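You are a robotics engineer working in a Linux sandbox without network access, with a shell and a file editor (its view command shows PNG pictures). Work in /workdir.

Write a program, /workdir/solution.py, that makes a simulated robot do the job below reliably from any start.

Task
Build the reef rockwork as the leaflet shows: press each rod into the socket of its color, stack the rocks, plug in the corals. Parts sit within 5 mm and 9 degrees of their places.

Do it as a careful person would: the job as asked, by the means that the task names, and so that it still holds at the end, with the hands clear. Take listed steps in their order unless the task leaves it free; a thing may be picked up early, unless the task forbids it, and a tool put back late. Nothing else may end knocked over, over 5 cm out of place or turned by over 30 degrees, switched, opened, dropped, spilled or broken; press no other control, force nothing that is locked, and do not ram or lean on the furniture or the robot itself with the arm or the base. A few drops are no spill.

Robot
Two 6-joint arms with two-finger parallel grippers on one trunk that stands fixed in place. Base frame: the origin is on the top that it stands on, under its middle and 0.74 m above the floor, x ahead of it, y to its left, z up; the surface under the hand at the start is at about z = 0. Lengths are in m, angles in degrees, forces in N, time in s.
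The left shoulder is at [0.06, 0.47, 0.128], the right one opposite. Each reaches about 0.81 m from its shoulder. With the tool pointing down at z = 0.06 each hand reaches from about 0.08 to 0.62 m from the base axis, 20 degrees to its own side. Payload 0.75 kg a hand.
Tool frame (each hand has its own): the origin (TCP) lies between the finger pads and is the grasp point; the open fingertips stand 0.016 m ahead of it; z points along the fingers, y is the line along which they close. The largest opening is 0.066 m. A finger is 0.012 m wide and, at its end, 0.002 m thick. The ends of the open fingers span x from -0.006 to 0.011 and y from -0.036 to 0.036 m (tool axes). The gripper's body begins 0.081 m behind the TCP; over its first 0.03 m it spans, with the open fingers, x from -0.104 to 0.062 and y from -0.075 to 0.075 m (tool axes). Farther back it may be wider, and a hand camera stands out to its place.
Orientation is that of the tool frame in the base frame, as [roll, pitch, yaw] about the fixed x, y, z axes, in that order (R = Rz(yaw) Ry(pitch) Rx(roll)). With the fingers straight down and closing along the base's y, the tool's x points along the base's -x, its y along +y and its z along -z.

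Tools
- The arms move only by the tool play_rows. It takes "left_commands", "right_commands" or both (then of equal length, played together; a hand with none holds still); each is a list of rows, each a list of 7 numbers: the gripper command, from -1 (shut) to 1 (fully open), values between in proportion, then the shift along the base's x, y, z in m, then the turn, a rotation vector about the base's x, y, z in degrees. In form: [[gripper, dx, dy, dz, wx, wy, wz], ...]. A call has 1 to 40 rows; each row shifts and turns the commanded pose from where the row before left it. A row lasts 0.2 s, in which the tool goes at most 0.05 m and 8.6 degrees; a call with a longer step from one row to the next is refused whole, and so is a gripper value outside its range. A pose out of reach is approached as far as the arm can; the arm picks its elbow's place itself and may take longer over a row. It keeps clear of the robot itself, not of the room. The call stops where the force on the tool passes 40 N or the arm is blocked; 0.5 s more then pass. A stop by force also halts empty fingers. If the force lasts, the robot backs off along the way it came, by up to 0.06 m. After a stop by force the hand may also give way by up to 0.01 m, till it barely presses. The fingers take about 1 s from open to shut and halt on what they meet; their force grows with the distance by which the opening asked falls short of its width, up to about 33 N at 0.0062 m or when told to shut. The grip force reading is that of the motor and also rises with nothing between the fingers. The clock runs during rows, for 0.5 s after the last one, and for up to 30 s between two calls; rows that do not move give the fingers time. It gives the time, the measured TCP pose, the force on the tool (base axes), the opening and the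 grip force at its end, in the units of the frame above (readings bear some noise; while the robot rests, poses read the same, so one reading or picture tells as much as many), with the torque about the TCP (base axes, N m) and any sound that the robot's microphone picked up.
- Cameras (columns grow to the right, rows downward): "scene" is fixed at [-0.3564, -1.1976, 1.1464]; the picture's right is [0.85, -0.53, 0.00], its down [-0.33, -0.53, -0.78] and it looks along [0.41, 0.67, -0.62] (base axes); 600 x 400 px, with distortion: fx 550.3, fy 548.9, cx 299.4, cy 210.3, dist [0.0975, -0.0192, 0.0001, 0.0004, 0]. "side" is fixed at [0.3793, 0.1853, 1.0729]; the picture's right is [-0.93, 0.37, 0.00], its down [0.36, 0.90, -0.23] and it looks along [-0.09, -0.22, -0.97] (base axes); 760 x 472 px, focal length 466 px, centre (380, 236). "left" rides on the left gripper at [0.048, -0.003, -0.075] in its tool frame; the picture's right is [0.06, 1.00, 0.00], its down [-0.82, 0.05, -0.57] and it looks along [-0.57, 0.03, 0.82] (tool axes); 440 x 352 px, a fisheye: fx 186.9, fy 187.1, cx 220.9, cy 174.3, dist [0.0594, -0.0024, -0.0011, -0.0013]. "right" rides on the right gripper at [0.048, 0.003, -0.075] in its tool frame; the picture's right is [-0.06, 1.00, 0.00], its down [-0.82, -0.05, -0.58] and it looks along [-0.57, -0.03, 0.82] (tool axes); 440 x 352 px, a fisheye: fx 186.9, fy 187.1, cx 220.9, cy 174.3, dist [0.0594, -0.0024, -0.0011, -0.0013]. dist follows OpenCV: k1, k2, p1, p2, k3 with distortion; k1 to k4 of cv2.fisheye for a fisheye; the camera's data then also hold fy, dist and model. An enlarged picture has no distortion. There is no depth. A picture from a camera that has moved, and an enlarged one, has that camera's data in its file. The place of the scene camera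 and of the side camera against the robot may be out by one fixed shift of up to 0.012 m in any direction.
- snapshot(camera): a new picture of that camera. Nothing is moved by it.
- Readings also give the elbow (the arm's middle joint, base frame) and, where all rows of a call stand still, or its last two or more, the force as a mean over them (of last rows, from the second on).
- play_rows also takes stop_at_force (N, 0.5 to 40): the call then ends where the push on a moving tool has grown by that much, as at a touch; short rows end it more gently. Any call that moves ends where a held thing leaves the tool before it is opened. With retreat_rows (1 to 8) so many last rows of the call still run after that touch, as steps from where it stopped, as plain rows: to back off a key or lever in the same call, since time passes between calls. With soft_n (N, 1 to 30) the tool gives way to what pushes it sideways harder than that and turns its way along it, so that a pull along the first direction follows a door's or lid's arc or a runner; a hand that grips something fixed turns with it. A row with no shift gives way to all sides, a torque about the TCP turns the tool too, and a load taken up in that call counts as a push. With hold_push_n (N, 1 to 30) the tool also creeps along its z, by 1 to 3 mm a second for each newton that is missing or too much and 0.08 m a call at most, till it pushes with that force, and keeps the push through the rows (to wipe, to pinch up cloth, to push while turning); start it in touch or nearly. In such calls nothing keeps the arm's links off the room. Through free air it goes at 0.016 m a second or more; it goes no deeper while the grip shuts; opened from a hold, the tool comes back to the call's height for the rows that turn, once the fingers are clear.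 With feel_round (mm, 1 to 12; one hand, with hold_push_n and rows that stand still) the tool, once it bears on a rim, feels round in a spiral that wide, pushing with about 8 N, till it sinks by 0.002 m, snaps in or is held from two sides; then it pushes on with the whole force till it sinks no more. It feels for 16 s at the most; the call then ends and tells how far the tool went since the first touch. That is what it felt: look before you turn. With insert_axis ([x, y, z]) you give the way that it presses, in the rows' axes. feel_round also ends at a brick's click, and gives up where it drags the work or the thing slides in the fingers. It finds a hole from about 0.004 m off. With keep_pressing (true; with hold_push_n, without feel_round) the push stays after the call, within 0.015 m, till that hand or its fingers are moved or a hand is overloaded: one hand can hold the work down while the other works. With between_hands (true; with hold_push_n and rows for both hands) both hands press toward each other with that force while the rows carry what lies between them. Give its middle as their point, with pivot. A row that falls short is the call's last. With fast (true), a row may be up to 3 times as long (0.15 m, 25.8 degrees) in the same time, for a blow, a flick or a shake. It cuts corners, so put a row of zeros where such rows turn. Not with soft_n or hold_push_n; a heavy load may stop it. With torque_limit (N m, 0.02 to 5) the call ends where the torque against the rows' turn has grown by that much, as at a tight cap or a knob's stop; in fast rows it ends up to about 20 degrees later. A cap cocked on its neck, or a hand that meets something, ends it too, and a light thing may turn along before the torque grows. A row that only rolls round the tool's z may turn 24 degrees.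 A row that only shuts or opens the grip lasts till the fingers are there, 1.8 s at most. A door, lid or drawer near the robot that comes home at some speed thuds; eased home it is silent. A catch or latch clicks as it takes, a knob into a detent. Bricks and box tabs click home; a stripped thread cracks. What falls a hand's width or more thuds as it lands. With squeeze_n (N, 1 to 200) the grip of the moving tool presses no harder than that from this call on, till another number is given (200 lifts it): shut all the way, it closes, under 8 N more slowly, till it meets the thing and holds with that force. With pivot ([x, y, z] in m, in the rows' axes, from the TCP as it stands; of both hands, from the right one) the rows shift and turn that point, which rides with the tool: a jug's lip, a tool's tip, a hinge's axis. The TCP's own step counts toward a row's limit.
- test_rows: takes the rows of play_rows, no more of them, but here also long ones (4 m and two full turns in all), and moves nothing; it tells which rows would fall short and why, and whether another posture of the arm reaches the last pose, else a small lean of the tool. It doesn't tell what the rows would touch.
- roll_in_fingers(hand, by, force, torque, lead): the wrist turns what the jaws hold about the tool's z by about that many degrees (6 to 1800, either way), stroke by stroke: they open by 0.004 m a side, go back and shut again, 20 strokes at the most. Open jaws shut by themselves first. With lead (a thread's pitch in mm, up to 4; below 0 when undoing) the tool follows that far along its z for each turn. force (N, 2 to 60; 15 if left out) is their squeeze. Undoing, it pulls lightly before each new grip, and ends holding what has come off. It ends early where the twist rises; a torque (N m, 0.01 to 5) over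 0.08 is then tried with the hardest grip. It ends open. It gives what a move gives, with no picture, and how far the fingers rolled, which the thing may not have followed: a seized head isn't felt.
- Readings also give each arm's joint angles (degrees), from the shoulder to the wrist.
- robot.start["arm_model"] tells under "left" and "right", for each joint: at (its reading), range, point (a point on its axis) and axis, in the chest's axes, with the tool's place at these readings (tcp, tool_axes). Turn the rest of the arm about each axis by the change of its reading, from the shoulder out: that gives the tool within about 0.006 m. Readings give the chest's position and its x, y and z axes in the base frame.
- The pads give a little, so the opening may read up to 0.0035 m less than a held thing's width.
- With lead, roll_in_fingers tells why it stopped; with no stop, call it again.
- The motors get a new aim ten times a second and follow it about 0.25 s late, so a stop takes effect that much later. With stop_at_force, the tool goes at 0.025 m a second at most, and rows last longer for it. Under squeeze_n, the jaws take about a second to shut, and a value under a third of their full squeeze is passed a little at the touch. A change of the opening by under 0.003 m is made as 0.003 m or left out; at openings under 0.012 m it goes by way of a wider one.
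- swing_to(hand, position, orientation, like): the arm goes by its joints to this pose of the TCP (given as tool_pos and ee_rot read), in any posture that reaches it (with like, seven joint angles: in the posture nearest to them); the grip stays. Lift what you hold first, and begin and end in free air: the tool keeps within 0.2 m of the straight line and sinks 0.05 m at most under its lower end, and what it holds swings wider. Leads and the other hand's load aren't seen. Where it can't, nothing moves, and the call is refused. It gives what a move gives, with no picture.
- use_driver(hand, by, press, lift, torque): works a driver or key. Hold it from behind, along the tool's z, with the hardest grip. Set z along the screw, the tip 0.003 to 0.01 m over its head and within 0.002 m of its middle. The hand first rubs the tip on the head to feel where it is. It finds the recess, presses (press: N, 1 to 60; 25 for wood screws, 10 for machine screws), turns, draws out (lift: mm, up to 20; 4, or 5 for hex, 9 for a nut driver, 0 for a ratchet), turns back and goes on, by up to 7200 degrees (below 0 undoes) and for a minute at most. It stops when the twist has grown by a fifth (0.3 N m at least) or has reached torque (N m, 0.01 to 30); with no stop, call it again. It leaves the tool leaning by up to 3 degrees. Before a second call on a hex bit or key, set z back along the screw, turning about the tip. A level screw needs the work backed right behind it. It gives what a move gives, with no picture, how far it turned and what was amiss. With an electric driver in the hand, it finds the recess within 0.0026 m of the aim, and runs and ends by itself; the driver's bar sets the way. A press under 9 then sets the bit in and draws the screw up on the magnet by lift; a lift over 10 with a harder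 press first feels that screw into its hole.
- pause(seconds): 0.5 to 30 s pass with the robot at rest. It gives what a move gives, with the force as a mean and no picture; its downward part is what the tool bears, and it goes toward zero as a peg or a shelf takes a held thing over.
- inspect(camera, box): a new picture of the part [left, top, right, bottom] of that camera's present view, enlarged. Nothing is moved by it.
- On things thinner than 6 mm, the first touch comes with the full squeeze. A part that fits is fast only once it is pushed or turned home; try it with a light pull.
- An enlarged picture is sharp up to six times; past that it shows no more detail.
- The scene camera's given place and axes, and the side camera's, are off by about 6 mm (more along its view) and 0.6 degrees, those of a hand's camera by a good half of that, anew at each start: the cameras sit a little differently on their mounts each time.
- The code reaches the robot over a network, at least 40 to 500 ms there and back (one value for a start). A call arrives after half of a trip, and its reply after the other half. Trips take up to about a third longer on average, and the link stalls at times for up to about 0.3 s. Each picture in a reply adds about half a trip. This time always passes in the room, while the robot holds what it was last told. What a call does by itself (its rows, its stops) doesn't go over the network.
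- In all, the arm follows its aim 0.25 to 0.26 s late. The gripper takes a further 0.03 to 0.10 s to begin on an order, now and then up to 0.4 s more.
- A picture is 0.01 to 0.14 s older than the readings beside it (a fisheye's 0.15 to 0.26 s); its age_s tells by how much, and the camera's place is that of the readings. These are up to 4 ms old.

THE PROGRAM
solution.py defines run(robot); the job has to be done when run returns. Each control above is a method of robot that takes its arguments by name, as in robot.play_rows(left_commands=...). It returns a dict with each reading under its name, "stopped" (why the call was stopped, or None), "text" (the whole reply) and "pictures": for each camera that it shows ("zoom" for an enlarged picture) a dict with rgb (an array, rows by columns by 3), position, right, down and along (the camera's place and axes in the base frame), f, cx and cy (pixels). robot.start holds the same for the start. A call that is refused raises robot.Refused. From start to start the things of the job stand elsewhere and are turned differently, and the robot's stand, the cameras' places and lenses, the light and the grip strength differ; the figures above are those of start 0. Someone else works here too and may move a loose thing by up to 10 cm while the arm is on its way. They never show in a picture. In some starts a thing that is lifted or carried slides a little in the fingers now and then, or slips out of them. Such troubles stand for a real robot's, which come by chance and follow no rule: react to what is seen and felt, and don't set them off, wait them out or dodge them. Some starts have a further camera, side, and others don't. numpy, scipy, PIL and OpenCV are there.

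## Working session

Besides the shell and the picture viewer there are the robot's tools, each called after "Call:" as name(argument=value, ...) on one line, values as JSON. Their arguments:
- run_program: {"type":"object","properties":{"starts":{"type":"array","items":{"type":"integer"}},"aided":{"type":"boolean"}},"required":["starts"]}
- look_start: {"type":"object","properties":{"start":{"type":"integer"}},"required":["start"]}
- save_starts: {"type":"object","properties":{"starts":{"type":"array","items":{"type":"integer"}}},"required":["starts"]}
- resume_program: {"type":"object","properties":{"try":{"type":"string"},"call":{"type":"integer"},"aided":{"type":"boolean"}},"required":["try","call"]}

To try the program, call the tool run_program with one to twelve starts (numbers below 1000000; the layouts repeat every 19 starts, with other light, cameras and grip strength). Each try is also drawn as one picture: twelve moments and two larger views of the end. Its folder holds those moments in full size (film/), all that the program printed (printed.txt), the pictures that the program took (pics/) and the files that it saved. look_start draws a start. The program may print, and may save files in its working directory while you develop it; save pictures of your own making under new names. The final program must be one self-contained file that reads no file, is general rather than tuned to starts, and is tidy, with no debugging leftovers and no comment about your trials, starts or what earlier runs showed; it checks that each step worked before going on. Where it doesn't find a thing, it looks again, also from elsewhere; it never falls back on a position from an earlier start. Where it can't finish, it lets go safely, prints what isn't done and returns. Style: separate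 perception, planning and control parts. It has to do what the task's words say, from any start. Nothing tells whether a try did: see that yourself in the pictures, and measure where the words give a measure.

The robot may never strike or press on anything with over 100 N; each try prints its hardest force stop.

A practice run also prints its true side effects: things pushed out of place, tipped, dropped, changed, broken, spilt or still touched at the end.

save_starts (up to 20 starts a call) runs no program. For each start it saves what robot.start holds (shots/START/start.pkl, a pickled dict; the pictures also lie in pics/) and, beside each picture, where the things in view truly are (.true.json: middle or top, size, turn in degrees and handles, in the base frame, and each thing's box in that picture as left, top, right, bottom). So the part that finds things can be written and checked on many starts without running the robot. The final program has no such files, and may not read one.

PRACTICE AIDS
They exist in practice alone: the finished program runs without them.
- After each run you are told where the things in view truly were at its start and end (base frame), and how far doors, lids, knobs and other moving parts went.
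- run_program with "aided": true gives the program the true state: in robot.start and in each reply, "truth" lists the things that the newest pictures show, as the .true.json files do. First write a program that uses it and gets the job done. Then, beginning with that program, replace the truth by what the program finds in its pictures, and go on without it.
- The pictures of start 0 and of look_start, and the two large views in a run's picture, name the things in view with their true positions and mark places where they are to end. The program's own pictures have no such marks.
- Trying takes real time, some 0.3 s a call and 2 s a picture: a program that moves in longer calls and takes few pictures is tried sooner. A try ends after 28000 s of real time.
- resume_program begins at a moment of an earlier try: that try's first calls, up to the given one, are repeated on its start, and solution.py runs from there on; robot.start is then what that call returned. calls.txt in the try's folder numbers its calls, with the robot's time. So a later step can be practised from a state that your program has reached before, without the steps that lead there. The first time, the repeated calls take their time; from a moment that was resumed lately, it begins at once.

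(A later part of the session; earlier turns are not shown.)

```bash
cd /workdir && cat dev/src/35_contour.py dev/src/40_plate.py dev/src/45_search.py dev/src/47_track.py
```

```text
# =============================================================================
# Perception: fitting a thing's contours to pictures
# =============================================================================

@dataclass
class Contour:
    """Points in space at which a camera should see an edge, with the directions out of the thing."""
    points: np.ndarray
    normals: np.ndarray
    inside: object        # maps tones along the normals to how much they look like the inside
    spread: float         # how exactly the model describes the edge
    reach: float = 1.0    # the farthest that the edge is sought

    def past(self, blocks, eye):
        """The part of it that the blocks do not hide."""
        free = np.ones(len(self.points), bool)
        for block in blocks:
            free &= ~block.hides(self.points + 0.001 * self.normals, eye)
        return Contour(self.points[free], self.normals[free], self.inside, self.spread, self.reach)


def coloured(*colours):
    return lambda tones: likeness(tones, *colours)


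def dark(tones):
    brightness = np.exp(tones[..., 2])
    surround = np.percentile(brightness[:, -8:], 60)
    return np.clip(1.25 - 1.25 * brightness / surround, 0.0, 1.0)


def flattened(cloud, eye):
    """The points as seen from the eye, and their mean distance."""
    ahead = unit(unit(cloud - eye).mean(axis=0))
    across = unit(np.cross(ahead, np.eye(3)[np.argmin(np.abs(ahead))]))
    local = (cloud - eye) @ np.c_[across, np.cross(ahead, across), ahead]
    return local[:, :2] / np.maximum(local[:, 2:], 1e-3), local[:, 2].mean()


def hull_contour(cloud, eye, spacing=0.002):
    """Points and normals along the outline of a convex body, given as a cloud of points."""
    flat, distance = flattened(cloud, eye)
    order = cv2.convexHull(flat.astype(np.float32) * 1000, returnPoints=False)[:, 0]
    order = np.r_[order, order[0]]
    run = np.r_[0.0, np.cumsum(norm(np.diff(flat[order], axis=0)))] * distance
    stations = np.linspace(0.0, run[-1], int(run[-1] / spacing) + 4, endpoint=False)
    return loop_contour(np.column_stack([np.interp(stations, run, cloud[order, k]) for k in range(3)]), eye)


def covered(points, cloud, eye):
    """Which points appear within the outline of a convex body."""
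    flat = flattened(np.vstack([points, cloud]), eye)[0].astype(np.float32) * 1000
    hull = cv2.convexHull(flat[len(points):])
    return np.array([cv2.pointPolygonTest(hull, point.tolist(), False) > 0 for point in flat[:len(points)]])


def outermost(cloud, eye, count):
    """Numbers of the points of a densely sampled, star-shaped body that lie on its outline."""
    flat = flattened(cloud, eye)[0]
    flat -= flat.mean(axis=0)
    flat = flat @ np.linalg.cholesky(np.linalg.inv(flat.T @ flat))
    sectors = np.floor((heading_of(flat) / (2 * np.pi) % 1.0) * count)
    order = np.lexsort((norm(flat), sectors))
    return order[np.r_[np.diff(sectors[order]) > 0, True]]


def loop_contour(points, eye):
    """The points of a closed outline with their normals."""
    rays = unit(points - eye)
    normals = unit(np.cross(gaussian_filter1d(rays, 1.2, axis=0, order=1, mode="wrap"), rays))
    return points, normals * np.sign(((points - points.mean(axis=0)) * normals).sum())


def rim_contour(frame, centre, radius, eye, count=28):
    """Points and normals along a circle that lies level in the frame."""
    spokes = circle(1.0, count=count) @ frame[:3, :3].T
    points = apply(frame, centre) + radius * spokes
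    normals = unit(np.cross(np.cross(frame[:3, 2], spokes), points - eye))
    return points, normals * np.sign((normals * spokes).sum())


def find_edges(view, contour, reach):
    """How far along its normal each point's edge lies, how clear it is, and which points are in view."""
    steps = np.linspace(-1.5, 1.5, 49) * reach
    pixels = view.project(contour.points[:, None] + contour.normals[:, None] * steps[:, None])
    shown = view.shows(pixels)
    tones = view.sample(view.tones, pixels)
    means = uniform_filter1d(np.dstack([np.where(shown, contour.inside(tones), 0.0), tones]), 7, axis=1)
    places = np.arange(8, 41)
    inner, outer = means[:, places - 5], means[:, places + 5]
    # An edge is where the thing's colour ends or, before a background of a like colour, where the tone jumps.
    jump = np.clip(norm((inner - outer)[..., 1:] / (0.07, 0.07, 0.25)) - 0.6, 0.0, 1.0)
    drop = inner[..., 0] - outer[..., 0] * (1 - 0.6 * jump * (shown[:, places - 8] & shown[:, places + 8]))
    drop *= shown[:, places - 3] & shown[:, places + 3]
    rough = np.argmax(drop * (1 - 0.3 * (steps[places] / reach) ** 2), axis=1)
    rows = np.arange(len(rough))
    change = norm(gaussian_filter1d(view.sample(view.rgb, pixels), 2.0, axis=1, order=1))
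    near = np.exp(-0.5 * ((np.arange(49) - places[rough][:, None]) / 6.0) ** 2)
    peak = np.clip(np.argmax(change * near * shown, axis=1), 3, 45)
    for _ in range(3):
        peak = np.clip(peak + np.argmax(change[rows[:, None], peak[:, None] + (-1, 0, 1)], axis=1) - 1, 1, 47)
    before, top, after = (change[rows, peak + k] for k in (-1, 0, 1))
    part = np.clip(0.5 * (before - after) / np.minimum(before - 2 * top + after, -1e-6), -1.0, 1.0)
    return steps[peak] + part * (steps[1] - steps[0]), np.clip(drop[rows, rough], 0, 1), shown[:, 20:29].all(axis=1)


@dataclass
class Fit:
    frame: np.ndarray
    agreement: float  # share of the visible contour that lies on an edge
    seen: float       # share of the contour that is in view
    count: int        # of its points in view
    misfit: float     # mean distance of the contour from the edges


def fit_pose(contours, views, guess, spreads, reaches=(0.008, 0.004, 0.002, 0.0015), axes=np.eye(3), pivot=None, blocks=()):
    """Moves a thing from the guessed pose till its contours lie on the pictures' edges.

    contours(frame, eye) lists them. The spreads say how far the pose may differ from the guess,
    along and about the axes through the pivot. The blocks may hide some of the thing.
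    """
    pivot = guess[:3, 3] if pivot is None else pivot
    basis = np.kron(np.eye(2), axes) * spreads
    state = np.zeros(6)
    for reach in np.repeat(reaches, 2):
        step = basis @ state
        frame, rows = nudged(guess, step, pivot), []
        for view in views:
            sought = max(reach, 2.2 * view.grain(frame[:3, 3]))
            for contour in contours(frame, view.eye):
                if len(contour.points) == 0:
                    continue
                offsets, clarity, shown = find_edges(view, contour, min(sought, contour.reach))
                for block in (*blocks, *view.screens):
                    shown &= ~block.hides(contour.points + 0.001 * contour.normals, view.eye)
                slopes = np.c_[contour.normals, np.cross(contour.points - pivot - step[:3], contour.normals)]
                spread = np.full(len(offsets), max(contour.spread, sought / 5))
                rows.append(np.c_[slopes @ basis, offsets, spread, clarity * shown, shown])
        rows = np.vstack(rows)
        slopes, (offsets, spread, clarity, shown) = rows[:, :6], rows[:, 6:].T
        trust, change = np.clip(2.5 * clarity - 0.3, 0.0, 1.0), np.zeros(6)
        for width in (6.0, 3.0, 2.0, 2.0):
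            # Neighbouring points err alike, so each counts for less than a measurement of its own.
            weights = 0.3 * trust / spread ** 2 / (1 + ((offsets - slopes @ change) / (width * spread)) ** 2) ** 2
            change = np.linalg.solve(np.eye(6) + slopes.T * weights @ slopes, slopes.T * weights @ offsets - state)
        state = state + change
    misses = np.where(trust > 0.3, np.abs(offsets - slopes @ change), np.inf)
    count = max(shown.sum(), 1.0)
    return Fit(nudged(guess, basis @ state, pivot), (shown * (misses < 2.5 * spread)).sum() / count,
               shown.mean(), int(shown.sum()), (shown * np.minimum(misses, 0.0015)).sum() / count)
# =============================================================================
# Perception: the plate's rings, and the arms' calibration against them
# =============================================================================

def ring_spots(view, colour):
    """Points at the plate's height where the picture shows a ring-sized spot of this colour."""
    mask = ((likeness(view.tones, colour) > 0.5) & (view.clear > 0)).astype(np.uint8)
    spots = []
    for outline in cv2.findContours(mask, cv2.RETR_EXTERNAL, cv2.CHAIN_APPROX_NONE)[0]:
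        if len(outline) >= 8:
            points = view.on_level(outline[:, 0] + 0.5, PLATE_SIZE[2])
            radii = norm(points - points.mean(axis=0))
            if 0.6 < radii.mean() / RING_RADIUS < 1.5 and radii.std() < 0.25 * radii.mean():
                spots.append(points.mean(axis=0))
    return spots


def find_rings(view):
    """The three rings' places, if the picture shows them in a row at the right distances."""
    best, found = 0.02, None
    for spots in itertools.product(*(ring_spots(view, colour) for colour in SOCKET_X)):
        misfit = norm(apply(plate_through(np.array(spots)), SOCKETS) - spots).max()
        if misfit < best:
            best, found = misfit, np.array(spots)
    return found


def plate_through(rings):
    yaw = heading_of(rings[-1] - rings[0])
    return flat_pose(*(rings.mean(axis=0) - about(2, yaw) @ SOCKETS.mean(axis=0))[:2], yaw)


def ring_contour(frame, centre, colour, eye):
    return Contour(*rim_contour(frame, centre, RING_RADIUS, eye), coloured(colour), 0.0002, 0.004)


def ring_contours(colour):
    return lambda frame, eye: [ring_contour(frame, np.zeros(3), colour, eye)]


def ring_sightings(view):
    """For each ring that is seen well: the view, the socket's number and its direction from the camera."""
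    rings, sightings = find_rings(view), []
    for index, colour in enumerate(SOCKET_X if rings is not None else ()):
        fit = fit_pose(ring_contours(colour), [view], pose(rings[index]), (0.01, 0.01, 0.01, 0, 0, 0), (0.004, 0.002))
        if fit.agreement > 0.7 and fit.seen > 0.7:
            sightings.append((view, index, unit(apply(inverse(view.camera), fit.frame[:3, 3]))))
    return sightings


ERROR_SPREADS = np.r_[rad([1.0, 1.0, 1.0, 3.0, 3.0, 4.0]), 0.003, 0.003, 0.004, rad([0.35] * 3)]


def calibrate(models, sightings, plate):
    """Finds both arms' errors and the plate's pose; returns that and each sighting's miss."""
    groups = []
    for model in models:
        own = [sighting for sighting in sightings if sighting[0].model is model]
        groups.append((np.array([view.motors for view, _, _ in own]),
                       np.array([index for _, index, _ in own]), np.array([ray for _, _, ray in own])))

    def misses(state):
        sockets, result = apply(flat_pose(*state[24:]), SOCKETS), []
        for model, errors, (motors, indices, rays) in zip(models, state[:24].reshape(2, 12), groups):
            cameras = model.camera(motors, errors)
            local = np.einsum("nji,nj->ni", cameras[:, :3, :3], sockets[indices] - cameras[:, :3, 3])
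            result.append(np.cross(local, rays)[:, :2])
        return np.vstack(result)

    state = np.r_[models[0].errors, models[1].errors, plate[:2, 3], heading_of(plate[:3, 0])]
    state = least_squares(lambda x: np.r_[misses(x).ravel() / 0.0004, x[:24] / np.tile(ERROR_SPREADS, 2)],
                          state, loss="soft_l1", x_scale="jac").x
    models[0].errors, models[1].errors = state[:24].reshape(2, 12)
    return flat_pose(*state[24:]), norm(misses(state))
# =============================================================================
# Perception: searching the table for a thing
# =============================================================================

TABLE_AREA = ((-0.12, -0.72), (0.82, 0.72))


def area_round(thing, margin):
    half = thing.size.max() / 2 + margin
    return thing.middle[:2] - half, thing.middle[:2] + half


def section(cloud, height):
    """Points that span the level cut through a convex body."""
    low, high = cloud[cloud[:, 2] <= height, None], cloud[None, cloud[:, 2] > height]
    return (low + (high - low) * (height - low[..., 2:]) / (high - low)[..., 2:]).reshape(-1, 3)[:, :2]


def contrast_kernel(points, cell):
    """Takes the mean within the points' hull less the mean of a band round it."""
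    half = int((np.abs(points).max() + 0.014) / cell) + 1
    inner = np.zeros((2 * half + 1, 2 * half + 1), np.uint8)
    cv2.fillConvexPoly(inner, cv2.convexHull(((points[:, ::-1] / cell + half) * 16).astype(np.int32)), 1, shift=4)
    away = cv2.distanceTransform(1 - inner, cv2.DIST_L2, 5) * cell
    band = (away > 0.003) & (away < 0.013)
    return (inner / inner.sum() - band / band.sum()).astype(np.float32)


class Search:
    """Lays several views onto level planes over an area, and finds where they agree on a thing."""

    def __init__(self, thing, views, scene, area=TABLE_AREA):
        self.thing, self.views, self.layers, self.likes = thing, views, {}, {}
        self.cell = 0.004 if np.ptp(area, axis=0).max() > 0.3 else 0.002
        axes = [np.arange(low, high, self.cell) for low, high in zip(*area)]
        self.grid = np.stack(np.meshgrid(*axes, [0.0], indexing="ij"), axis=-1)[:, :, 0]
        if isinstance(thing, Part):
            self.grid[..., 2] = scene.ground(self.grid)
        self.unexplained = [self._unexplained(view, scene.known([thing])) for view in views]

    def _unexplained(self, view, others):
        """Mask of the pixels that show neither the robot nor a known thing that might be mistaken."""
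        clouds = [block.corners() for block in view.screens]
        clouds += [apply(other.frame, other.cloud) for other in others if isinstance(other, Leaflet)]
        clouds += [apply(other.frame, cloud) for other in others for cloud, colour in other.patches()
                   if np.abs(np.subtract(TONES[colour], TONES[self.thing.colour])[:2]).max() < 0.2]
        return view.clear * (1 - cv2.dilate(view.silhouette(clouds), None, iterations=2))

    def _layer(self, colour, height):
        """How much the plane at this height shows the colour, on average over the views."""
        if colour not in self.likes:
            self.likes[colour] = [likeness(view.tones, colour) * mask for view, mask in zip(self.views, self.unexplained)]
        if (colour, height) not in self.layers:
            points, total, weights = self.grid + height * UP, 0.1 * 0.15, 0.15
            for view, like, mask in zip(self.views, self.likes[colour], self.unexplained):
                pixels, steepness = view.project(points), np.maximum(unit(view.eye - points)[..., 2], 0.0) ** 2
                total, weights = total + steepness * view.sample(like, pixels), weights + steepness * view.sample(mask, pixels)
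            self.layers[colour, height] = (total / weights).astype(np.float32)
        return self.layers[colour, height]

    def _scores(self, posture):
        total, weights = 0.0, 0.0
        for cloud, colour in self.thing.patches():
            cloud = apply(posture, cloud)
            low, span = cloud[:, 2].min(), np.ptp(cloud[:, 2])
            shares = (0.5,) if span < 0.012 else (0.25, 0.9) if span < 0.06 else (0.35, 0.65, 0.95)
            weight = (1.0 if colour == self.thing.colour else 0.35) / len(shares)
            for height in low + span * np.array(shares):
                layer = self._layer(colour, round(height, 3))
                total += weight * cv2.filter2D(layer, -1, contrast_kernel(section(cloud, height), self.cell),
                                               borderType=cv2.BORDER_REPLICATE)
                weights += weight
        return total / weights

    def proposals(self, postures, places, turns):
        """Scores and frames: the best few places, each with its best few distinct postures."""
        scores = np.array([self._scores(posture) for posture in postures])
        rim = int(self.thing.size[:2].min() / 2 / self.cell) + 1
        scores[:, :rim] = scores[:, -rim:] = scores[:, :, :rim] = scores[:, :, -rim:] = -1.0
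        found, least = [], max(0.7 * scores.max(), 0.12)
        for _ in range(places):
            peak = self.grid[np.unravel_index(np.argmax(scores.max(axis=0)), scores.shape[1:])]
            near, here = norm(self.grid - peak) < 0.03, []
            local = scores[:, near]
            for index in np.argsort(-local.max(axis=1)):
                frame = shifted(postures[index], self.grid[near][np.argmax(local[index])])
                if local[index].max() > least and len(here) < turns and all(
                        norm(difference(frame, other)[3:]) > rad(25) for _, other in here):
                    here.append((local[index].max(), frame))
            found += here
            scores[:, near] = -1.0
        return found


def fit_thing(thing, views, scene, guess):
    """Fits a thing that rests near the guessed pose, in the few views that show it best."""
    points = apply(guess, thing.cloud)
    middle = points.mean(axis=0)
    worth = [(view.shows(view.project(points[None])).mean() + 0.01) * unit(view.eye - middle)[2] / view.grain(middle) for view in views]
    views = [views[index] for index in np.argsort(worth)[::-1][:4]]
    lean = 0.15 if tilt_of(guess) > rad(10) else 0.04 if isinstance(thing, Rod) else 0.012
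    spreads = (0.01, 0.01, 0.0, 0.0, 0.0, 0.1) if thing is scene.plate else (0.01, 0.01, 0.003, lean, lean, 0.3)
    spreads = (0.01, 0.01, 0.001, 0.0, 0.0, 0.3) if isinstance(thing, Holder) else spreads
    return fit_pose(thing.contours, views, guess, spreads, pivot=middle, blocks=scene.hiding(thing))


def right_way_round(thing, views, scene, fit):
    """The best of a fit and the fits of the thing turned round or over."""
    if fit.agreement > 0.9 or fit.agreement < 0.25:
        return fit
    fits = [fit] + [fit_thing(thing, views, scene, frame) for frame in thing.lookalikes(fit.frame)]
    return max(fits, key=lambda each: each.agreement + 0.04 * (each is fit) + 0.04 * each.frame[2, 2])


def locate(thing, views, scene, area=TABLE_AREA, places=3, turns=2):
    """The best fit of the thing within an area, or None if nothing there looks like it."""
    best, result = 0.0, None
    for score, frame in Search(thing, views, scene, area).proposals(thing.postures(), places, turns):
        fit = fit_thing(thing, views, scene, frame)
        if fit.agreement * (score + 0.5) > best:
            best, result = fit.agreement * (score + 0.5), fit
    return result and right_way_round(thing, views, scene, result)
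# =============================================================================
# Perception: keeping the scene up to date
# =============================================================================

MOVED_BY = 0.13  # how far a loose thing may have been moved


def convincing(fit):
    return fit is not None and fit.count > 20 and fit.agreement > 0.45


def outline_points(thing):
    """The corners of the box round a thing."""
    return apply(thing.frame, box_corners(thing.size * (-0.45, -0.45, 0.05), thing.size * (0.45, 0.45, 1.0)))


def track(thing, views, scene, least_seen=0.0):
    """Fits a known thing anew, or finds where it has been moved; tells whether the views show it."""
    fit = fit_thing(thing, views, scene, scene.resting(thing))
    if fit.seen < least_seen:
        return False
    fit = right_way_round(thing, views, scene, fit)
    if fit.agreement < 0.65:
        moved = locate(thing, views, scene, area_round(thing, MOVED_BY))
        fit = moved if convincing(moved) and moved.agreement > fit.agreement + 0.1 else fit
    if convincing(fit):
        scene.move(thing, fit.frame)
    return convincing(fit)


def track_neighbours(part, views, scene):
    plate = scene.plate.frame
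    for thing in scene.known([scene.leaflet, part]):
        if not thing.placed and min(block.distance(part.middle) for block in thing.blocks()) < 0.12:
            track(thing, views, scene, least_seen=0.55)
    if norm(difference(plate, scene.plate.frame)[:2]) < 0.006:  # it was measured better before
        scene.move(scene.plate, plate)


def fit_close(part, view, scene, guess):
    """Refines the pose of a part that is about to be grasped."""
    lean = 0.03 if tilt_of(guess) > rad(10) else 0.012
    return fit_pose(part.contours, [view], guess, (0.004, 0.004, 0.002, lean, lean, 0.05), (0.006, 0.003, 0.002, 0.0015),
                    pivot=apply(guess, UP * part.height / 2), blocks=scene.hiding(part))


def fit_held(part, view, held):
    """Fits a part that was taken at `held` in the tool frame; also tells whether it has slid from there."""
    def attempt(step, spreads, reaches):
        return fit_pose(part.contours, [view], view.tool @ nudged(held, step, PAD), spreads, reaches,
                        axes=view.tool[:3, :3], pivot=apply(view.tool, PAD))

    firm = attempt(np.zeros(6), (0.0012, 0.0015, 0.0012, 0.02, 0.02, 0.02), (0.004, 0.002, 0.0015))
    pitches = (0.0,) if firm.agreement > 0.7 else (0.0, -0.25, 0.25, -0.5, 0.5)
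    loose = min((attempt(np.r_[0, 0, 0, 0, pitch, 0], (0.006, 0.002, 0.006, 0.04, 0.2, 0.04), (0.01, 0.005, 0.002, 0.0015))
                 for pitch in pitches), key=lambda fit: fit.misfit)
    slid = loose.misfit < 0.8 * firm.misfit - 0.00003
    return (loose if slid else firm), slid


def fit_plate(point, views, scene):
    """Refines the pose of the plate, with what it carries, from views of the place round a point."""
    plate = scene.plate
    fit = fit_pose(plate.contours, views, plate.frame, (0.004, 0.004, 0.0, 0.0, 0.0, 0.012), pivot=point, blocks=scene.hiding(plate))
    if convincing(fit):
        scene.move(plate, fit.frame)
    return fit


def fit_built(part, views, scene, guess, play=0.003):
    """Fits a part that is in or on its supports, or nearly."""
    spreads = (play, play, play, 8 * play, 8 * play, 30 * play)
    hiding = scene.blocks([part, *(support for support in part.supports if isinstance(support, Rod))])
    return fit_pose(part.contours, views, guess, spreads, (2 * play, 0.003, 0.002, 0.0015), blocks=hiding)


def fit_supports(part, views, scene):
    """Refines the poses of what a part goes into or onto; tells whether the views show it."""
    fit_plate(scene.entries(part).mean(axis=0), views, scene)
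    if isinstance(part, Rod):
        return convincing(fit_pose(ring_contours(part.colour), views, pose(scene.entries(part)[0]), np.full(6, 0.0005), (0.0015,)))
    fits = [fit_built(support, views, scene, support.frame, 0.0015) for support in part.supports]
    if isinstance(part, Coral) and convincing(fits[0]):
        part.supports[0].frame = fits[0].frame
    return all(convincing(fit) and norm(difference(fit.frame, support.frame)[:2]) < 0.003
               for fit, support in zip(fits, part.supports))
```

```bash
cd /workdir && cat dev/src/50_space.py dev/src/55_looks.py dev/src/60_grasps.py
```

```text
# =============================================================================
# Planning: free space and paths
# =============================================================================

LOOSE_TOP = 0.07  # longer ways stay over this height, in case a loose part has been moved into them


def arm_blocks(model, q):
    """An arm as an obstacle to the other one."""
    elbow, wrist, tool = model.links(q)
    return [capsule(model.shoulder, elbow, 0.055), capsule(elbow, wrist, 0.055),
            Block(tool @ pose((-0.03, 0.0, -0.1)), (0.095, 0.076, 0.116), 0.01)]


def trunk_blocks(models):
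    """The mast and the arms' pedestals."""
    blocks = [capsule((0, 0, -0.05), (0, 0, 0.03), 0.056), capsule((0, 0, 0.06), (-0.18, 0, 0.6), 0.036)]
    for model in models:
        foot = model.shoulder * (1, 1, 0)
        blocks += [capsule(foot, foot + 0.05 * UP, 0.066), capsule(foot, model.shoulder, 0.052),
                   Block(pose(foot), (0.088, 0.088, 0.004), 0.012)]
    return blocks


class Space:
    """Tells how far one arm, with what it carries, stays from the obstacles."""

    def __init__(self, model, blocks, gap=FULL_GAP, load=None, touched=()):
        self.model, self.blocks, self.touched = model, list(blocks), list(touched)
        self.tips = finger_spheres(gap)
        self.load = np.zeros((0, 4)) if load is None else load

    def clearance(self, q):
        """Clearance for joint vectors (n, 6).

        Fingers and load may come close to things; the hand's body and the arm need more room,
        also from the blocks in `touched`, which the fingers and the load are meant to meet.
        """
        elbow, wrist, tool = self.model.links(np.atleast_2d(q))
        near = np.vstack([self.tips, self.load])
        near_points, near_radii = apply(tool, near[:, :3]), near[:, 3]
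        steps = np.linspace(0.0, 1.0, 8)[:, None]
        forearm = elbow[:, None] * steps + wrist[:, None] * (1 - steps)
        palm = apply(tool, PALM_SPHERES[:, :3])
        far_points = np.concatenate([palm, forearm], axis=1)
        far_radii = np.r_[PALM_SPHERES[:, 3], np.full(8, 0.04)] + 0.005
        gaps = [(far_points[..., 2] - far_radii).min(axis=1),
                (near_points[..., 2] - near_radii).min(axis=1) + 0.004]
        for block in self.blocks:
            gaps.append((block.distance(near_points) - near_radii).min(axis=1))
        for block in self.blocks + self.touched:
            gaps.append((block.distance(far_points) - far_radii).min(axis=1))
        # The hand against the arm's own upper arm, whose lower part stands behind the line to the elbow.
        along = (elbow - self.model.shoulder)[:, None]
        offset = palm - self.model.shoulder
        share = np.clip((offset * along).sum(axis=-1) / self.model.upper ** 2, 0.0, 1.0)
        gaps.append((norm(offset - share[..., None] * along) - PALM_SPHERES[:, 3] - 0.022).min(axis=1))
        return np.min(gaps, axis=0)

    def lowest(self, q):
        """The height of the lowest point of the fingers and their load."""
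        near = np.vstack([self.tips, self.load])
        return (apply(self.model.forward(q), near[:, :3])[..., 2] - near[:, 3]).min(axis=-1)

    def admits(self, tools, room=0.004):
        """Joints for tool poses (n, 4, 4), and their clearance (-1 where out of reach or too tight)."""
        q = self.model.solve(tools)
        clear = np.full(len(q), -1.0)
        reached = self.model.slack(q) > 0
        if reached.any():
            clear[reached] = self.clearance(q[reached])
        return q, np.where(clear >= room, clear, -1.0)

    def raised(self, q, height):
        """The posture with the tool higher by so much, drawn in where the arm needs that."""
        tool = shifted(self.model.forward(q), height * UP)
        inward = -np.array([np.cos(q[0]), np.sin(q[0]), 0.0])
        pulls = np.array([0.0, 0.01, 0.02, 0.04, 0.06, 0.09, -0.03, -0.06, 0.13, 0.18])
        options = self.model.solve(pose(tool[:3, 3] + np.outer(pulls, inward), tool[:3, :3]))
        usable = (self.model.slack(options) > min(0.0, self.model.slack(q))) & (np.abs(options - q).max(axis=1) < 1.5)
        return options[np.argmax(usable)] if usable.any() else q

    def path(self, start, goal, room=0.02):
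        """Joint waypoints from start to goal that keep clear, or None."""
        ends = self.clearance([start, goal])
        end_points = self.model.forward(np.array([start, goal]))[:, :3, 3]
        least = end_points[:, 2].min()
        if norm(np.diff(end_points[:, :2], axis=0)) > 0.06:
            least = max(least, LOOSE_TOP + (end_points[:, 2] - self.lowest(np.array([start, goal]))).max())
        neutral = self.model.solve(pose(self.model.shoulder + (0.3, 0.0, 0.15), hand_rotation(0.0)))

        def climb(q, height):
            lift = height - self.model.forward(q)[2, 3]
            return [self.raised(q, part * lift) for part in (0.0, 1 / 3, 2 / 3, 1.0)] if lift > 0 else [q]

        def routes():
            for height in np.arange(least, 0.36, 0.03):
                yield climb(start, height) + climb(goal, height)[::-1]
            for height, share in itertools.product((0.2, 0.3), (0.5, 0.0, 1.0)):
                first, last = climb(start, height), climb(goal, height)[::-1]
                drawn_in = [np.r_[q[0], neutral[1:5], start[5] * (1 - share) + goal[5] * share]
                            for q in (start, goal)]
                yield first + drawn_in + last

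        for wanted in (room, room / 3):
            for route in routes():
                samples = self.sampled(route)
                points = self.model.forward(samples)[:, :3, 3]
                # Near a tight end the path only has to be about as clear as that end.
                needed = np.minimum(wanted, np.min(
                    [end - 0.002 + 0.15 * np.maximum(norm(points - point) - 0.04, 0.0)
                     for end, point in zip(ends, end_points)], axis=0))
                if np.all(self.clearance(samples) >= needed):
                    return route
        return None

    def sampled(self, route):
        pieces = [route[0][None]]
        for a, b in zip(route, route[1:]):
            count = int(np.abs(b - a) @ (0.6, 0.6, 0.5, 0.2, 0.2, 0.1) / 0.02) + 1
            pieces.append(np.linspace(a, b, count + 1)[1:])
        return np.vstack(pieces)
# =============================================================================
# Planning: where to look from
# =============================================================================

def polar_posture(model, heading, radius, height, pitch):
    """A posture given from the arm's base axis; headings and pitches in degrees, outward positive."""
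    heading = rad(heading) * model.outward
    position = (*(model.shoulder[:2] + radius * np.array([np.cos(heading), np.sin(heading)])), height)
    return model.solve(pose(position, hand_rotation(heading, rad(pitch))))


REST = (10, 0.26, 0.3, -12)
SURVEY = (REST, (-5, 0.42, 0.3, 15), (-35, 0.26, 0.3, -12), (-80, 0.27, 0.3, -12),
          (-85, 0.42, 0.3, 10), (-55, 0.44, 0.3, 12))


def aimed_tools(model, target, rotations, distances, pixel=(220, 95)):
    """Tool poses that show a point at this pixel of the hand camera, from these distances."""
    mount = model.mount()
    ahead = mount[:3, 3] + distances[:, None] * (model.lens.rays(pixel) @ mount[:3, :3].T)
    return pose(target - np.einsum("...ij,...j->...i", rotations, ahead), rotations)


def calibration_postures(space, plate, count, generator):
    """Postures that show all three rings and together tell most about the arm's errors."""
    model, sockets, tries = space.model, apply(plate, SOCKETS), 1500
    rotations = hand_rotation(heading_of(plate[:3, 3] - model.shoulder) + generator.uniform(-2.2, 2.2, tries),
                              generator.uniform(-0.4, 0.9, tries), generator.uniform(-0.35, 0.35, tries))
    q, clear = space.admits(aimed_tools(model, sockets.mean(axis=0), rotations,
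                                        generator.uniform(0.19, 0.36, tries)), room=0.025)
    q = q[(clear > 0) & (model.slack(q) > rad(6))]

    def pixels(errors):
        return model.lens.project(apply(inverse(model.camera(q - model.offsets, errors)), sockets))

    seen = pixels(model.errors)
    usable = np.all((seen[..., 1] > 30) & ((seen[..., 1] < 118) | (np.abs(seen[..., 0] - 220) < 30)), axis=1)
    slopes = np.stack([(pixels(model.errors + step) - seen).reshape(len(q), 6) / 0.003
                       for step in np.diag(0.01 * ERROR_SPREADS)], axis=-1)[usable]
    gains, q = np.swapaxes(slopes, 1, 2) @ slopes, q[usable]
    known, chosen = np.eye(12), []
    for _ in range(min(count, len(q))):
        worth = np.linalg.slogdet(known + gains)[1]
        worth[chosen] = -np.inf
        chosen.append(int(np.argmax(worth)))
        known = known + gains[chosen[-1]]
    return sorted(q[chosen], key=lambda posture: posture[5])


def viewpoints(space, points, hiding, clear_pixels, near, generator, above=0.0, count=2):
    """Postures close to `near` that show the points from different sides.

    The fingers and their load stay over the height `above`; the blocks in `hiding` may be in the way.
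    """
    model, middle, tries = space.model, points.mean(axis=0), 2500
    tool = model.forward(near)
    turns = generator.normal(0.0, 1.0, (tries, 3)) * generator.uniform(0.2, 1.0, (tries, 1))
    rotations = hand_rotation(heading_of(tool[:3, 1]) - np.pi / 2 + 1.5 * turns[:, 0],
                              np.clip(0.2 + 0.6 * turns[:, 1], -0.5, 0.8), 0.2 * turns[:, 2])
    distances = generator.uniform(0.12, 0.27, tries)
    tools = aimed_tools(model, middle, rotations, distances, generator.uniform((70, 35), (370, 200), (tries, 2)))
    q, clear = space.admits(tools, room=0.022)
    usable = (clear > 0) & (model.slack(q) > rad(3)) & (space.lowest(q) > above)
    q, distances, cameras = q[usable], distances[usable], tools[usable] @ model.mount()
    eyes = cameras[:, :3, 3]
    pixels = model.lens.project(apply(inverse(cameras), points))
    shown = cv2.erode(clear_pixels, None, iterations=6, borderValue=0)[
        tuple(np.clip(pixels, 0, model.lens.size - 1).astype(int).T[::-1])].T > 0
    for block in hiding:
        shown &= ~block.hides(np.tile(points, (len(q), 1)), np.repeat(eyes, len(points), axis=0)).reshape(shown.shape)
    rays = unit(eyes - middle)
    merit = (6 * shown.mean(axis=1) - 8 * distances - 2 * np.abs(np.arcsin(rays[:, 2]) - rad(55))
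             - np.abs(q - near) @ (1.0, 0.5, 0.5, 0.5, 0.5, 0.4))
    chosen = []
    for _ in range(count if len(q) else 0):
        chosen.append(np.argmax(merit))
        merit = merit - 4 * np.clip(1 - norm(rays - rays[chosen[-1]]) / 0.7, 0.0, 1.0)
    return q[chosen[::-1]]
# =============================================================================
# Planning: grasps, and who carries a part where
# =============================================================================

PAD = np.array([0.002, 0.0, 0.008])  # the point between the fingers that bears on a part
CLEAR_ABOVE = 0.014  # how far a part or the fingers are kept over what they are about to meet


def pad_grasp(point, heading, pitch, roll=0.0):
    rotation = hand_rotation(heading, rad(pitch), rad(roll))
    return pose(np.asarray(point) - rotation @ PAD, rotation)


def overhang(pitch):
    """How far the fingers' ends reach below the pad's point."""
    return 0.008 * np.cos(rad(pitch)) + (0.0075 if pitch > 0 else -0.005) * np.sin(rad(pitch))


def grasps_of(part):
    """Tool poses in the part's frame, and their costs."""
    pitches = (-55, -47, -40, -33, -20, 0, 10, 20, 30, 38, 45, 52, 60, 68)
    if isinstance(part, Rod):
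        # The shallow grasps take a lying rod without the fingers meeting the table.
        found = [(pad_grasp((0, 0, part.height - 0.022), 0.0, pitch), abs(pitch - 18) / 40) for pitch in pitches]
        found += [(pad_grasp((way * (0.004 - overhang(pitch - 90 * way)), 0, part.height - 0.026), 0.0, pitch),
                   2 + abs(pitch - 18) / 40) for way in (-1, 1) for pitch in pitches if way * pitch > 30]
    elif isinstance(part, Coral):
        found = [(pad_grasp((0, 0, DISC_BOTTOM + 0.0017 + overhang(pitch)), 0.0, pitch), abs(pitch - 24) / 40)
                 for pitch in pitches]
    else:
        found = [(pad_grasp((0, 0, part.height / 2), heading, pitch, roll), abs(pitch - 5) / 40 + abs(roll) / 8)
                 for heading in (0.0, np.pi) for pitch in (-25, -12, 0, 10, 20, 30, 40) for roll in (-8, 0, 8)]
    return np.array([grasp for grasp, _ in found]), np.array([cost for _, cost in found])


def approach_height(part, frame, grasp):
    """How far over a grasp the hand has to be for its fingers to clear the part."""
    return max(apply(frame, part.cloud)[:, 2].max() - apply(frame @ grasp, PAD)[2] + 0.01 + CLEAR_ABOVE, 0.04)


def rate_grasps(space, frames, grasps, rise):
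    """For each grasp, the best of the part's frames and its merit.

    The hand must be able to go straight up from there by `rise`; where it cannot, the merit is -inf.
    """
    tools = (frames[None] @ grasps[:, None]).reshape(-1, 4, 4)
    heights = np.linspace(0.0, rise, 4)
    postures = np.array([space.model.solve(shifted(tools, height * UP)) for height in heights])
    slack = np.minimum(space.model.slack(postures).min(axis=0), rad(20))
    clear = np.where((slack > 0) & (np.ptp(postures, axis=0).max(axis=-1) < rad(60)), 0.015, -1.0)
    for q in postures:
        live = clear > 0.001
        if live.any():
            clear[live] = np.minimum(clear[live], space.clearance(q[live]))
    merit = 2 * np.sqrt(np.abs(clear) / 0.015) + slack / rad(20) - np.abs(postures[0]) @ (0, 0, 0, 0.3, 0, 0.1)
    merit = np.where(clear > 0.001, merit, -np.inf).reshape(len(grasps), -1)
    return frames[merit.argmax(axis=1)], merit.max(axis=1)


@dataclass
class Carry:
    """One arm takes a part from one frame to another, which is its seat or a stop on the table."""
    side: str
    grasp: np.ndarray
    source: np.ndarray
    target: np.ndarray
    final: bool


class Planner:
    """Plans with the scene as it is known, and with the idle arm at rest."""

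    def __init__(self, scene, models):
        self.scene, self.models = scene, {model.side: model for model in models}

    def space(self, side, part, touched=()):
        idle = next(model for model in self.models.values() if model.side != side)
        blocks = trunk_blocks(self.models.values()) + arm_blocks(idle, polar_posture(idle, *REST))
        return Space(self.models[side], blocks + self.scene.blocks([part, *touched]), part.opening, None,
                     [block for thing in touched for block in thing.blocks()])

    def at_source(self, side, part, grasps):
        rise = max(approach_height(part, part.frame, grasps[0]), 0.05)
        touched = [part, *part.supports] if part.placed and isinstance(part, Coral) else [part]
        return rate_grasps(self.space(side, part, touched), part.equivalents(part.frame), grasps, rise)

    def at_seat(self, side, part, grasps):
        space = self.space(side, part, part.supports if isinstance(part, Coral) else ())
        return rate_grasps(space, part.equivalents(self.scene.goal(part)), grasps, max(part.depth + CLEAR_ABOVE, 0.045))

    def stops(self, part, postures, near):
        """Frames in which the part can be put on a free piece of table, the nearest first."""
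        spots = np.stack(np.meshgrid(np.arange(0.08, 0.52, 0.025), np.arange(-0.45, 0.46, 0.025), [0.01]), -1).reshape(-1, 3)
        blocks = self.scene.blocks([part]) + trunk_blocks(self.models.values())
        room = np.min([block.distance(spots) for block in blocks], axis=0)
        for index in np.argsort(norm(spots - near) - 2 * np.minimum(room, 0.07)):
            frames = shifted(postures[::len(postures) // 16 + 1], spots[index] * (1, 1, 0))
            points = apply(frames, part.spheres[:, :3])
            free = np.min([(block.distance(points) - part.spheres[:, 3]).min(axis=1) for block in blocks], axis=0) > 0.018
            if free.any():
                yield frames[free]

    def at_stop(self, side, part, frames, grasps):
        """For each of a stop's frames, and for each grasp: the equivalent frame to use and its merit."""
        space = self.space(side, part)
        return zip(*(rate_grasps(space, part.equivalents(frame), grasps, 0.055) for frame in frames))

    def carry(self, part, rather=None):
        """The next carry that brings a part to its seat or to where it can be taken anew, or None."""
        grasps, costs = grasps_of(part)
        takes = {side: self.at_source(side, part, grasps) for side in self.models}
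        puts = {side: self.at_seat(side, part, grasps) for side in self.models}
        merits = {side: takes[side][1] + puts[side][1] - costs for side in self.models}
        side = max(merits, key=lambda each: merits[each].max() + (each == rather))
        best = np.argmax(merits[side])
        if np.isfinite(merits[side][best]):
            return Carry(side, grasps[best], takes[side][0][best], puts[side][0][best], True)
        giver = max(takes, key=lambda each: (takes[each][1] - costs).max())
        taker = max(puts, key=lambda each: (puts[each][1] - costs).max())
        first, second = (np.flatnonzero(np.isfinite(rating[1])) for rating in (takes[giver], puts[taker]))
        if not len(first) or not len(second):
            return None
        middle = (self.models[giver].shoulder + self.models[taker].shoulder) / 2 * (1, 1, 0) + (0.2, 0.0, 0.0)
        options = []
        for frames in itertools.islice(self.stops(part, part.steady_postures(), middle), 150):
            targets, giving = self.at_stop(giver, part, frames, grasps[first])
            giving = np.array(giving) + (takes[giver][1] - costs)[first]
            usable = np.flatnonzero(np.isfinite(giving.max(axis=1)))
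            if len(usable):
                taking = np.array(list(self.at_stop(taker, part, frames[usable], grasps[second]))[1])
                taking = (taking + (puts[taker][1] - costs)[second]).max(axis=1)
                for index, merit in zip(usable[np.isfinite(taking)], taking[np.isfinite(taking)]):
                    best = np.argmax(giving[index])
                    options.append((merit + giving[index, best], Carry(
                        giver, grasps[first[best]], takes[giver][0][first[best]], targets[index][best], False)))
            if len(options) > 12:
                break
        return max(options, key=lambda option: option[0])[1] if options else None

    def press(self, rod):
        """How to set the ends of the shut fingers on top of a rod, or None."""
        pitches = np.array([0, 10, 20, 30, 40])
        rotations = hand_rotation(0.0, rad(pitches))
        ends = np.array([(0.007 if pitch else 0.0025, 0.0, 0.016) for pitch in pitches])
        grasps = pose(UP * rod.height - np.einsum("nij,nj->ni", rotations, ends), rotations)
        ratings = {side: self.at_source(side, rod, grasps) for side in self.models}
        side = max(ratings, key=lambda each: (ratings[each][1] - pitches / 15).max())
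        frames, merits = ratings[side]
        best = np.argmax(merits - pitches / 15)
        return Carry(side, grasps[best], frames[best], frames[best], True) if np.isfinite(merits[best]) else None

    def nearest_stop(self, side, part, grasp, near):
        """A frame on the table in which a part that is held with this grasp can be put down."""
        for postures in (part.steady_postures(), np.array(part.postures())):
            for frames in itertools.islice(self.stops(part, postures, near), 60):
                targets, merits = self.at_stop(side, part, frames, grasp[None])
                if np.isfinite(np.max(merits)):
                    return targets[np.argmax(merits)][0]
        return None
```

```bash
cd /workdir && cat dev/src/70_arm.py dev/src/75_crew.py
```

```text
# =============================================================================
# Control: one arm
# =============================================================================

STIFFNESS = np.array([240.0, 240.0, 215.0, 65.0, 65.0, 65.0])  # of the joints, in N m per radian
LIGHT_FORCE = 10.0
PICTURE_AGE = 0.4  # a picture lags the readings by less than this


class Trouble(Exception):
    """A step did not go as planned."""


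class Arm:
    """Moves one arm in the calibrated frame and makes up for its joints' friction."""

    def __init__(self, robot, side):
        self.robot, self.side = robot, side
        self.model = ArmModel(robot.start, side)
        self.opening = FULL_GAP
        self.load = None  # the part in the fingers
        self.grasped = self.held = None  # its pose in the tool frame: as it was taken, and as last seen
        self.target = None  # the frame to which it is being carried
        self.command = tool_of(robot.start, side)
        self.sag = np.zeros(6)  # command minus reading, without the friction's share
        self._read(robot.start)
        self.sense = np.zeros(6)  # the way each joint last turned, and where it then was
        self.mark = self.motors
        self.aimed = self.tool

    def _read(self, reply):
        self.reply = reply
        self.motors = self.model.solve(tool_of(reply, self.side))
        self.gap = reply[self.side + "_finger_gap"]

    @property
    def joints(self):
        return self.motors + self.model.offsets

    @property
    def tool(self):
        return self.model.forward(self.joints)

    @property
    def load_frame(self):
        return self.tool @ self.held

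    @property
    def friction(self):
        """By how much each joint trails its command."""
        stretch = norm(self.model.links(self.motors)[1][:2] - self.model.shoulder[:2])
        return rad([0.27, 0.2 + 0.7 * stretch, 0.41, 0.12, 0.1, 0.22])

    def _play(self, commands, still, **options):
        """Sends commanded poses as rows; tells why the robot stopped, if it did."""
        grip = float(np.clip(2 * self.opening / FULL_GAP - 1, -1.0, 1.0))
        commands = list(commands) + [commands[-1]] * still
        for first in range(0, len(commands), 40):
            rows = []
            for command in commands[first:first + 40]:
                step = difference(self.command, command)
                rows.append([grip, *step[:3].tolist(), *np.degrees(step[3:]).tolist()])
                self.command = command
            self._read(self.robot.play_rows(**{self.side + "_commands": rows}, **options))
            if self.reply["stopped"]:
                self.command = tool_of(self.reply, self.side)
                return self.reply["stopped"]
            if "out of reach" in self.reply["text"]:
                self.command = self.model.forward(self.motors + self.sag + self.sense * self.friction)
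                return "out of reach"
        return None

    def _aim(self, aims, step, still=1, **options):
        """Commands joint vectors, with as many rows between them as keep the steps short."""
        rows = [self.model.solve(self.command)]
        for aim in np.clip(aims, self.model.stops[0] + rad(0.7), self.model.stops[1] - rad(0.7)):
            for count in itertools.count(1):
                piece = np.linspace(rows[-1], aim, count + 1)
                tools = self.model.forward(piece)
                steps = np.array([difference(a, b) for a, b in zip(tools, tools[1:])])
                if norm(steps[:, :3]).max() <= step and norm(steps[:, 3:]).max() <= rad(7.5):
                    break
            rows += list(piece[1:])
        return self._play(self.model.forward(np.array(rows[1:])), still, **options)

    def follow(self, route, step=0.03, free=True, bend=0.0, **options):
        """Passes through joint waypoints; `free` says that nothing is touched on the way."""
        friction, before, aims = self.friction, self.motors, []
        for waypoint in np.asarray(route) - self.model.offsets:
            moves = np.abs(waypoint - self.mark) > rad(0.15)
            self.sense = np.where(moves, np.sign(waypoint - self.mark), self.sense)
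            self.mark = np.where(moves, waypoint, self.mark)
            aims.append(waypoint + self.sag + self.sense * friction + bend)
        stopped = self._aim(aims, step, **options)
        if free and stopped:
            raise Trouble(f"the {self.side} arm was stopped: {stopped}")
        if free:
            self.sag += np.where(np.abs(self.motors - before) > rad(3), 0.8, 0.4) * (waypoint - self.motors)
        self.aimed = self.model.forward(route[-1])
        return stopped

    def line(self, target, step=0.02, **options):
        """Moves the tool straight to a pose."""
        whole = difference(self.aimed, target)
        count = int(max(norm(whole[:3]) / step, norm(whole[3:]) / rad(6))) + 1
        route = self.model.solve(np.array([nudged(self.aimed, whole * k / count) for k in range(1, count + 1)]))
        if np.abs(np.diff(np.vstack([self.joints, route]), axis=0)).max() > rad(45):
            raise Trouble(f"the {self.side} arm cannot go straight there")
        return self.follow(route, step=step + 0.012, **options)

    def settle(self, target, point=np.zeros(3), within=0.001, tries=3):
        """Brings a point of the tool frame exactly over its place, ready to go straight down.

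        The joints stick and slip, so each correction backs them off and brings them in again,
        the way they will turn on the way down.
        """
        goal = self.model.solve(target) - self.model.offsets
        down = np.linalg.solve(self.model.jacobian(goal), np.r_[-0.01 * UP, 0, 0, 0])
        self.line(target)
        for attempt in range(tries):
            miss = apply(self.tool, point) - apply(target, point)
            sense = np.where(np.abs(down) > rad(0.15), np.sign(down), self.sense)
            if norm(miss * (1, 1, 0.5)) < within and np.all(sense == self.sense):
                break
            self.sense, self.mark = sense, goal
            aim, back = goal + self.sag + sense * self.friction, sense * (2 * self.friction + rad(0.5)) + 0.5 * down
            self._aim([aim - share * back for share in (1.0, 1.0, 0.67, 0.33, 0.0)], 0.04)
            self.sag += max(0.35, 0.7 - 0.1 * attempt) * (goal - self.motors)

    def push(self, target, point, force):
        """Aims at a pose and adds what bends the soft joints into a downward force at a point of the tool."""
        q = self.model.solve(target)
        wrench = np.r_[-force * UP, np.cross(target[:3, :3] @ point, -force * UP)]
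        return self.follow([q], step=0.008, free=False, bend=self.model.jacobian(q).T @ wrench / STIFFNESS)

    def bear_down(self, target, point, most, firm=np.inf, stride=0.0):
        """Lowers a point of the tool to its place at the target, pressing harder where it sticks.

        Only under the height `firm` does it use more than a light force, or long strides.
        Tells whether something snapped, or took the whole force near the target.
        """
        def height():
            return apply(self.tool, point)[2] - apply(target, point)[2]

        force, home = 0.0, False
        while height() > -0.004 and not home:
            before = height()
            if force > (most if before < firm else min(most, LIGHT_FORCE)):
                home = before < 0.003
                break
            lead = 0.0015 if force else max(0.0035, min(before, stride) if before < firm else 0.0)
            if self.push(shifted(target, (before - lead) * UP), point, force):
                break
            home = "snap" in str(self.reply.get("heard"))
            if before - height() < 0.0008:
                force += 5.0
            elif before - height() > 0.003:
                force = max(force - 5.0, 0.0)
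        self.push(self.tool, point, 0.0)
        return home

    def set_fingers(self, opening):
        """Opens or shuts the fingers and waits for them."""
        travel, self.opening = abs(opening - self.gap), opening
        if travel > 0.002:
            self._play([self.command], 1 + int(travel / 0.015))

    def wait(self):
        self._play([self.command], 4)

    def picture(self, points=None, margin=10.0):
        """The hand camera's whole picture, or an enlarged one of the region that holds the points."""
        time.sleep(PICTURE_AGE)
        if points is None:
            return self.robot.snapshot(camera=self.side)["pictures"][self.side]
        lens = self.model.lens
        pixels = np.clip(lens.project(apply(inverse(self.model.camera(self.motors)), points)), 0, lens.size)
        half = np.clip(np.ptp(pixels, axis=0).max() / 2 + margin, 30, 150)
        middle = np.clip((pixels.min(axis=0) + pixels.max(axis=0)) / 2, half, lens.size - half)
        box = [int(value) for value in np.r_[middle - half, middle + half]]
        return self.robot.inspect(camera=self.side, box=box)["pictures"]["zoom"]
# =============================================================================
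# Control: both arms in the scene, and their looks
# =============================================================================

UNSURVEYED = [Block(pose((0.3, 0.0, 0.0)), (1.0, 1.0, 0.115)), Block(pose((0.75, 0.0, 0.0)), (0.3, 1.0, 0.24))]


class Crew:
    """Moves the arms through free space, one at a time, and takes pictures with them."""

    def __init__(self, robot, scene):
        self.scene = scene
        self.arms = {side: Arm(robot, side) for side in ("left", "right")}
        self.models = [arm.model for arm in self.arms.values()]
        self.unknown = UNSURVEYED
        self.generator = np.random.default_rng(0)

    def other(self, arm):
        return next(each for each in self.arms.values() if each is not arm)

    def robot_blocks(self, arm):
        return trunk_blocks(self.models) + arm_blocks(self.other(arm).model, self.other(arm).joints)

    def space(self, arm, touched=()):
        load = None if arm.load is None else np.c_[apply(arm.held, arm.load.spheres[:, :3]), arm.load.spheres[:, 3]]
        return Space(arm.model, self.robot_blocks(arm) + self.unknown + self.scene.blocks(touched),
                     max(arm.gap, arm.opening), load, [block for thing in touched for block in thing.blocks()])

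    def travel(self, arm, goal):
        route = self.space(arm).path(arm.joints, goal)
        if route is None:
            raise Trouble(f"the {arm.side} arm has no free way")
        arm.follow(route[1:], step=0.04)

    def rest(self, arm):
        posture = polar_posture(arm.model, *REST)
        if np.abs(arm.joints - posture).max() > rad(8):
            self.travel(arm, posture)

    def take_turn(self, side):
        """Gives the table to one arm."""
        self.rest(self.other(self.arms[side]))
        return self.arms[side]

    def look(self, arm, points=None, margin=10.0):
        load = None if arm.load is None else apply(arm.held, arm.load.cloud)
        return View(arm.picture(points, margin), arm.model, arm.gap, self.robot_blocks(arm), load)

    def look_at_load(self, arm):
        return View(arm.picture(apply(arm.load_frame, arm.load.cloud), 25), arm.model, arm.gap)

    def look_round(self, arm, points, subject, near=None, above=0.0, margin=None, count=2):
        """Views of points on the subject's things from different sides; enlarged ones if a margin is given."""
        load = None if arm.load is None else apply(arm.held, arm.load.cloud)
        postures = viewpoints(self.space(arm), points, self.scene.blocks(subject) + self.robot_blocks(arm),
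                              arm.model.clear_pixels(arm.model.lens, arm.gap, load),
                              arm.joints if near is None else near, self.generator, above, count)
        if not len(postures):
            raise Trouble(f"the {arm.side} arm cannot get a view of the {subject[0].name}")
        views = []
        for posture in postures:
            self.travel(arm, posture)
            views.append(self.look(arm) if margin is None else self.look(arm, points, margin))
        return views

    def survey(self, vary=0.0):
        """Views of the whole table from high above; `vary` takes them from other places."""
        views = []
        for side in self.arms:
            arm = self.take_turn(side)
            for stand in SURVEY:
                posture = polar_posture(arm.model, *(stand + vary * self.generator.uniform(-1, 1, 4) * (15, 0.04, 0, 8)))
                if arm.model.slack(posture) > 0 and self.space(arm).path(arm.joints, posture) is not None:
                    self.travel(arm, posture)
                    views.append(self.look(arm))
        return views

    def sight_rings(self, arm, plate):
        """Sightings of the plate's rings from many postures, and where this arm last saw the plate."""
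        sightings = []
        for posture in calibration_postures(self.space(arm), plate, 10, self.generator):
            self.travel(arm, posture)
            found = ring_sightings(self.look(arm, apply(plate, SOCKETS), 28))
            rings = None if found else find_rings(self.look(arm))
            if rings is not None:
                plate = plate_through(rings)
                found = ring_sightings(self.look(arm, rings, 20))
            sightings += found
        return sightings, plate

    def prepare(self):
        """Calibrates both arms against the plate and finds where everything is."""
        for arm in self.arms.values():
            arm.set_fingers(FULL_GAP)
            self.rest(arm)
        for attempt in range(4):
            views = self.survey(vary=min(attempt, 1))
            if self.calibrate(views):
                break
        else:
            raise Trouble("the plate's rings were not seen well enough")
        for attempt in range(3):
            self.find_missing(views)
            if attempt == 2 or len(self.scene.known()) == len(self.scene.things):
                break
            views = views + self.survey(vary=1.0)
        self.unknown = UNSURVEYED[1:] if self.scene.leaflet.frame is None else []

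    def calibrate(self, views):
        for model in self.models:
            model.cast = colour_cast([view for view in views if view.model is model])
        seen = [(view.model, rings) for view in views for rings in [find_rings(view)] if rings is not None]
        for _ in range(2 if seen else 0):
            sightings = []
            for side in self.arms:
                arm = self.take_turn(side)
                own = [rings for model, rings in seen if model is arm.model] or [seen[-1][1]]
                found, plate = self.sight_rings(arm, plate_through(np.median(own, axis=0)))
                sightings.append(found)
            if min(map(len, sightings)) >= 15:
                plate, misses = calibrate(self.models, sum(sightings, []), plate)
                for arm in self.arms.values():
                    arm.aimed = arm.tool
                if np.percentile(misses, 90) < 0.0015:
                    self.scene.plate.frame = plate
                    return True
            seen = [(None, apply(plate, SOCKETS))]
        return False

    def find_missing(self, views):
        for thing in self.scene.things:
            if thing.frame is None and all(thing is not arm.load for arm in self.arms.values()):
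                fit = locate(thing, views, self.scene)
                if not convincing(fit) and self.scene.ready(thing):
                    fallen_in = fit_built(thing, views, self.scene, self.scene.goal(thing))
                    fit = fallen_in if convincing(fallen_in) else fit
                if fit is not None and fit.agreement > 0.3:
                    thing.frame = fit.frame
```

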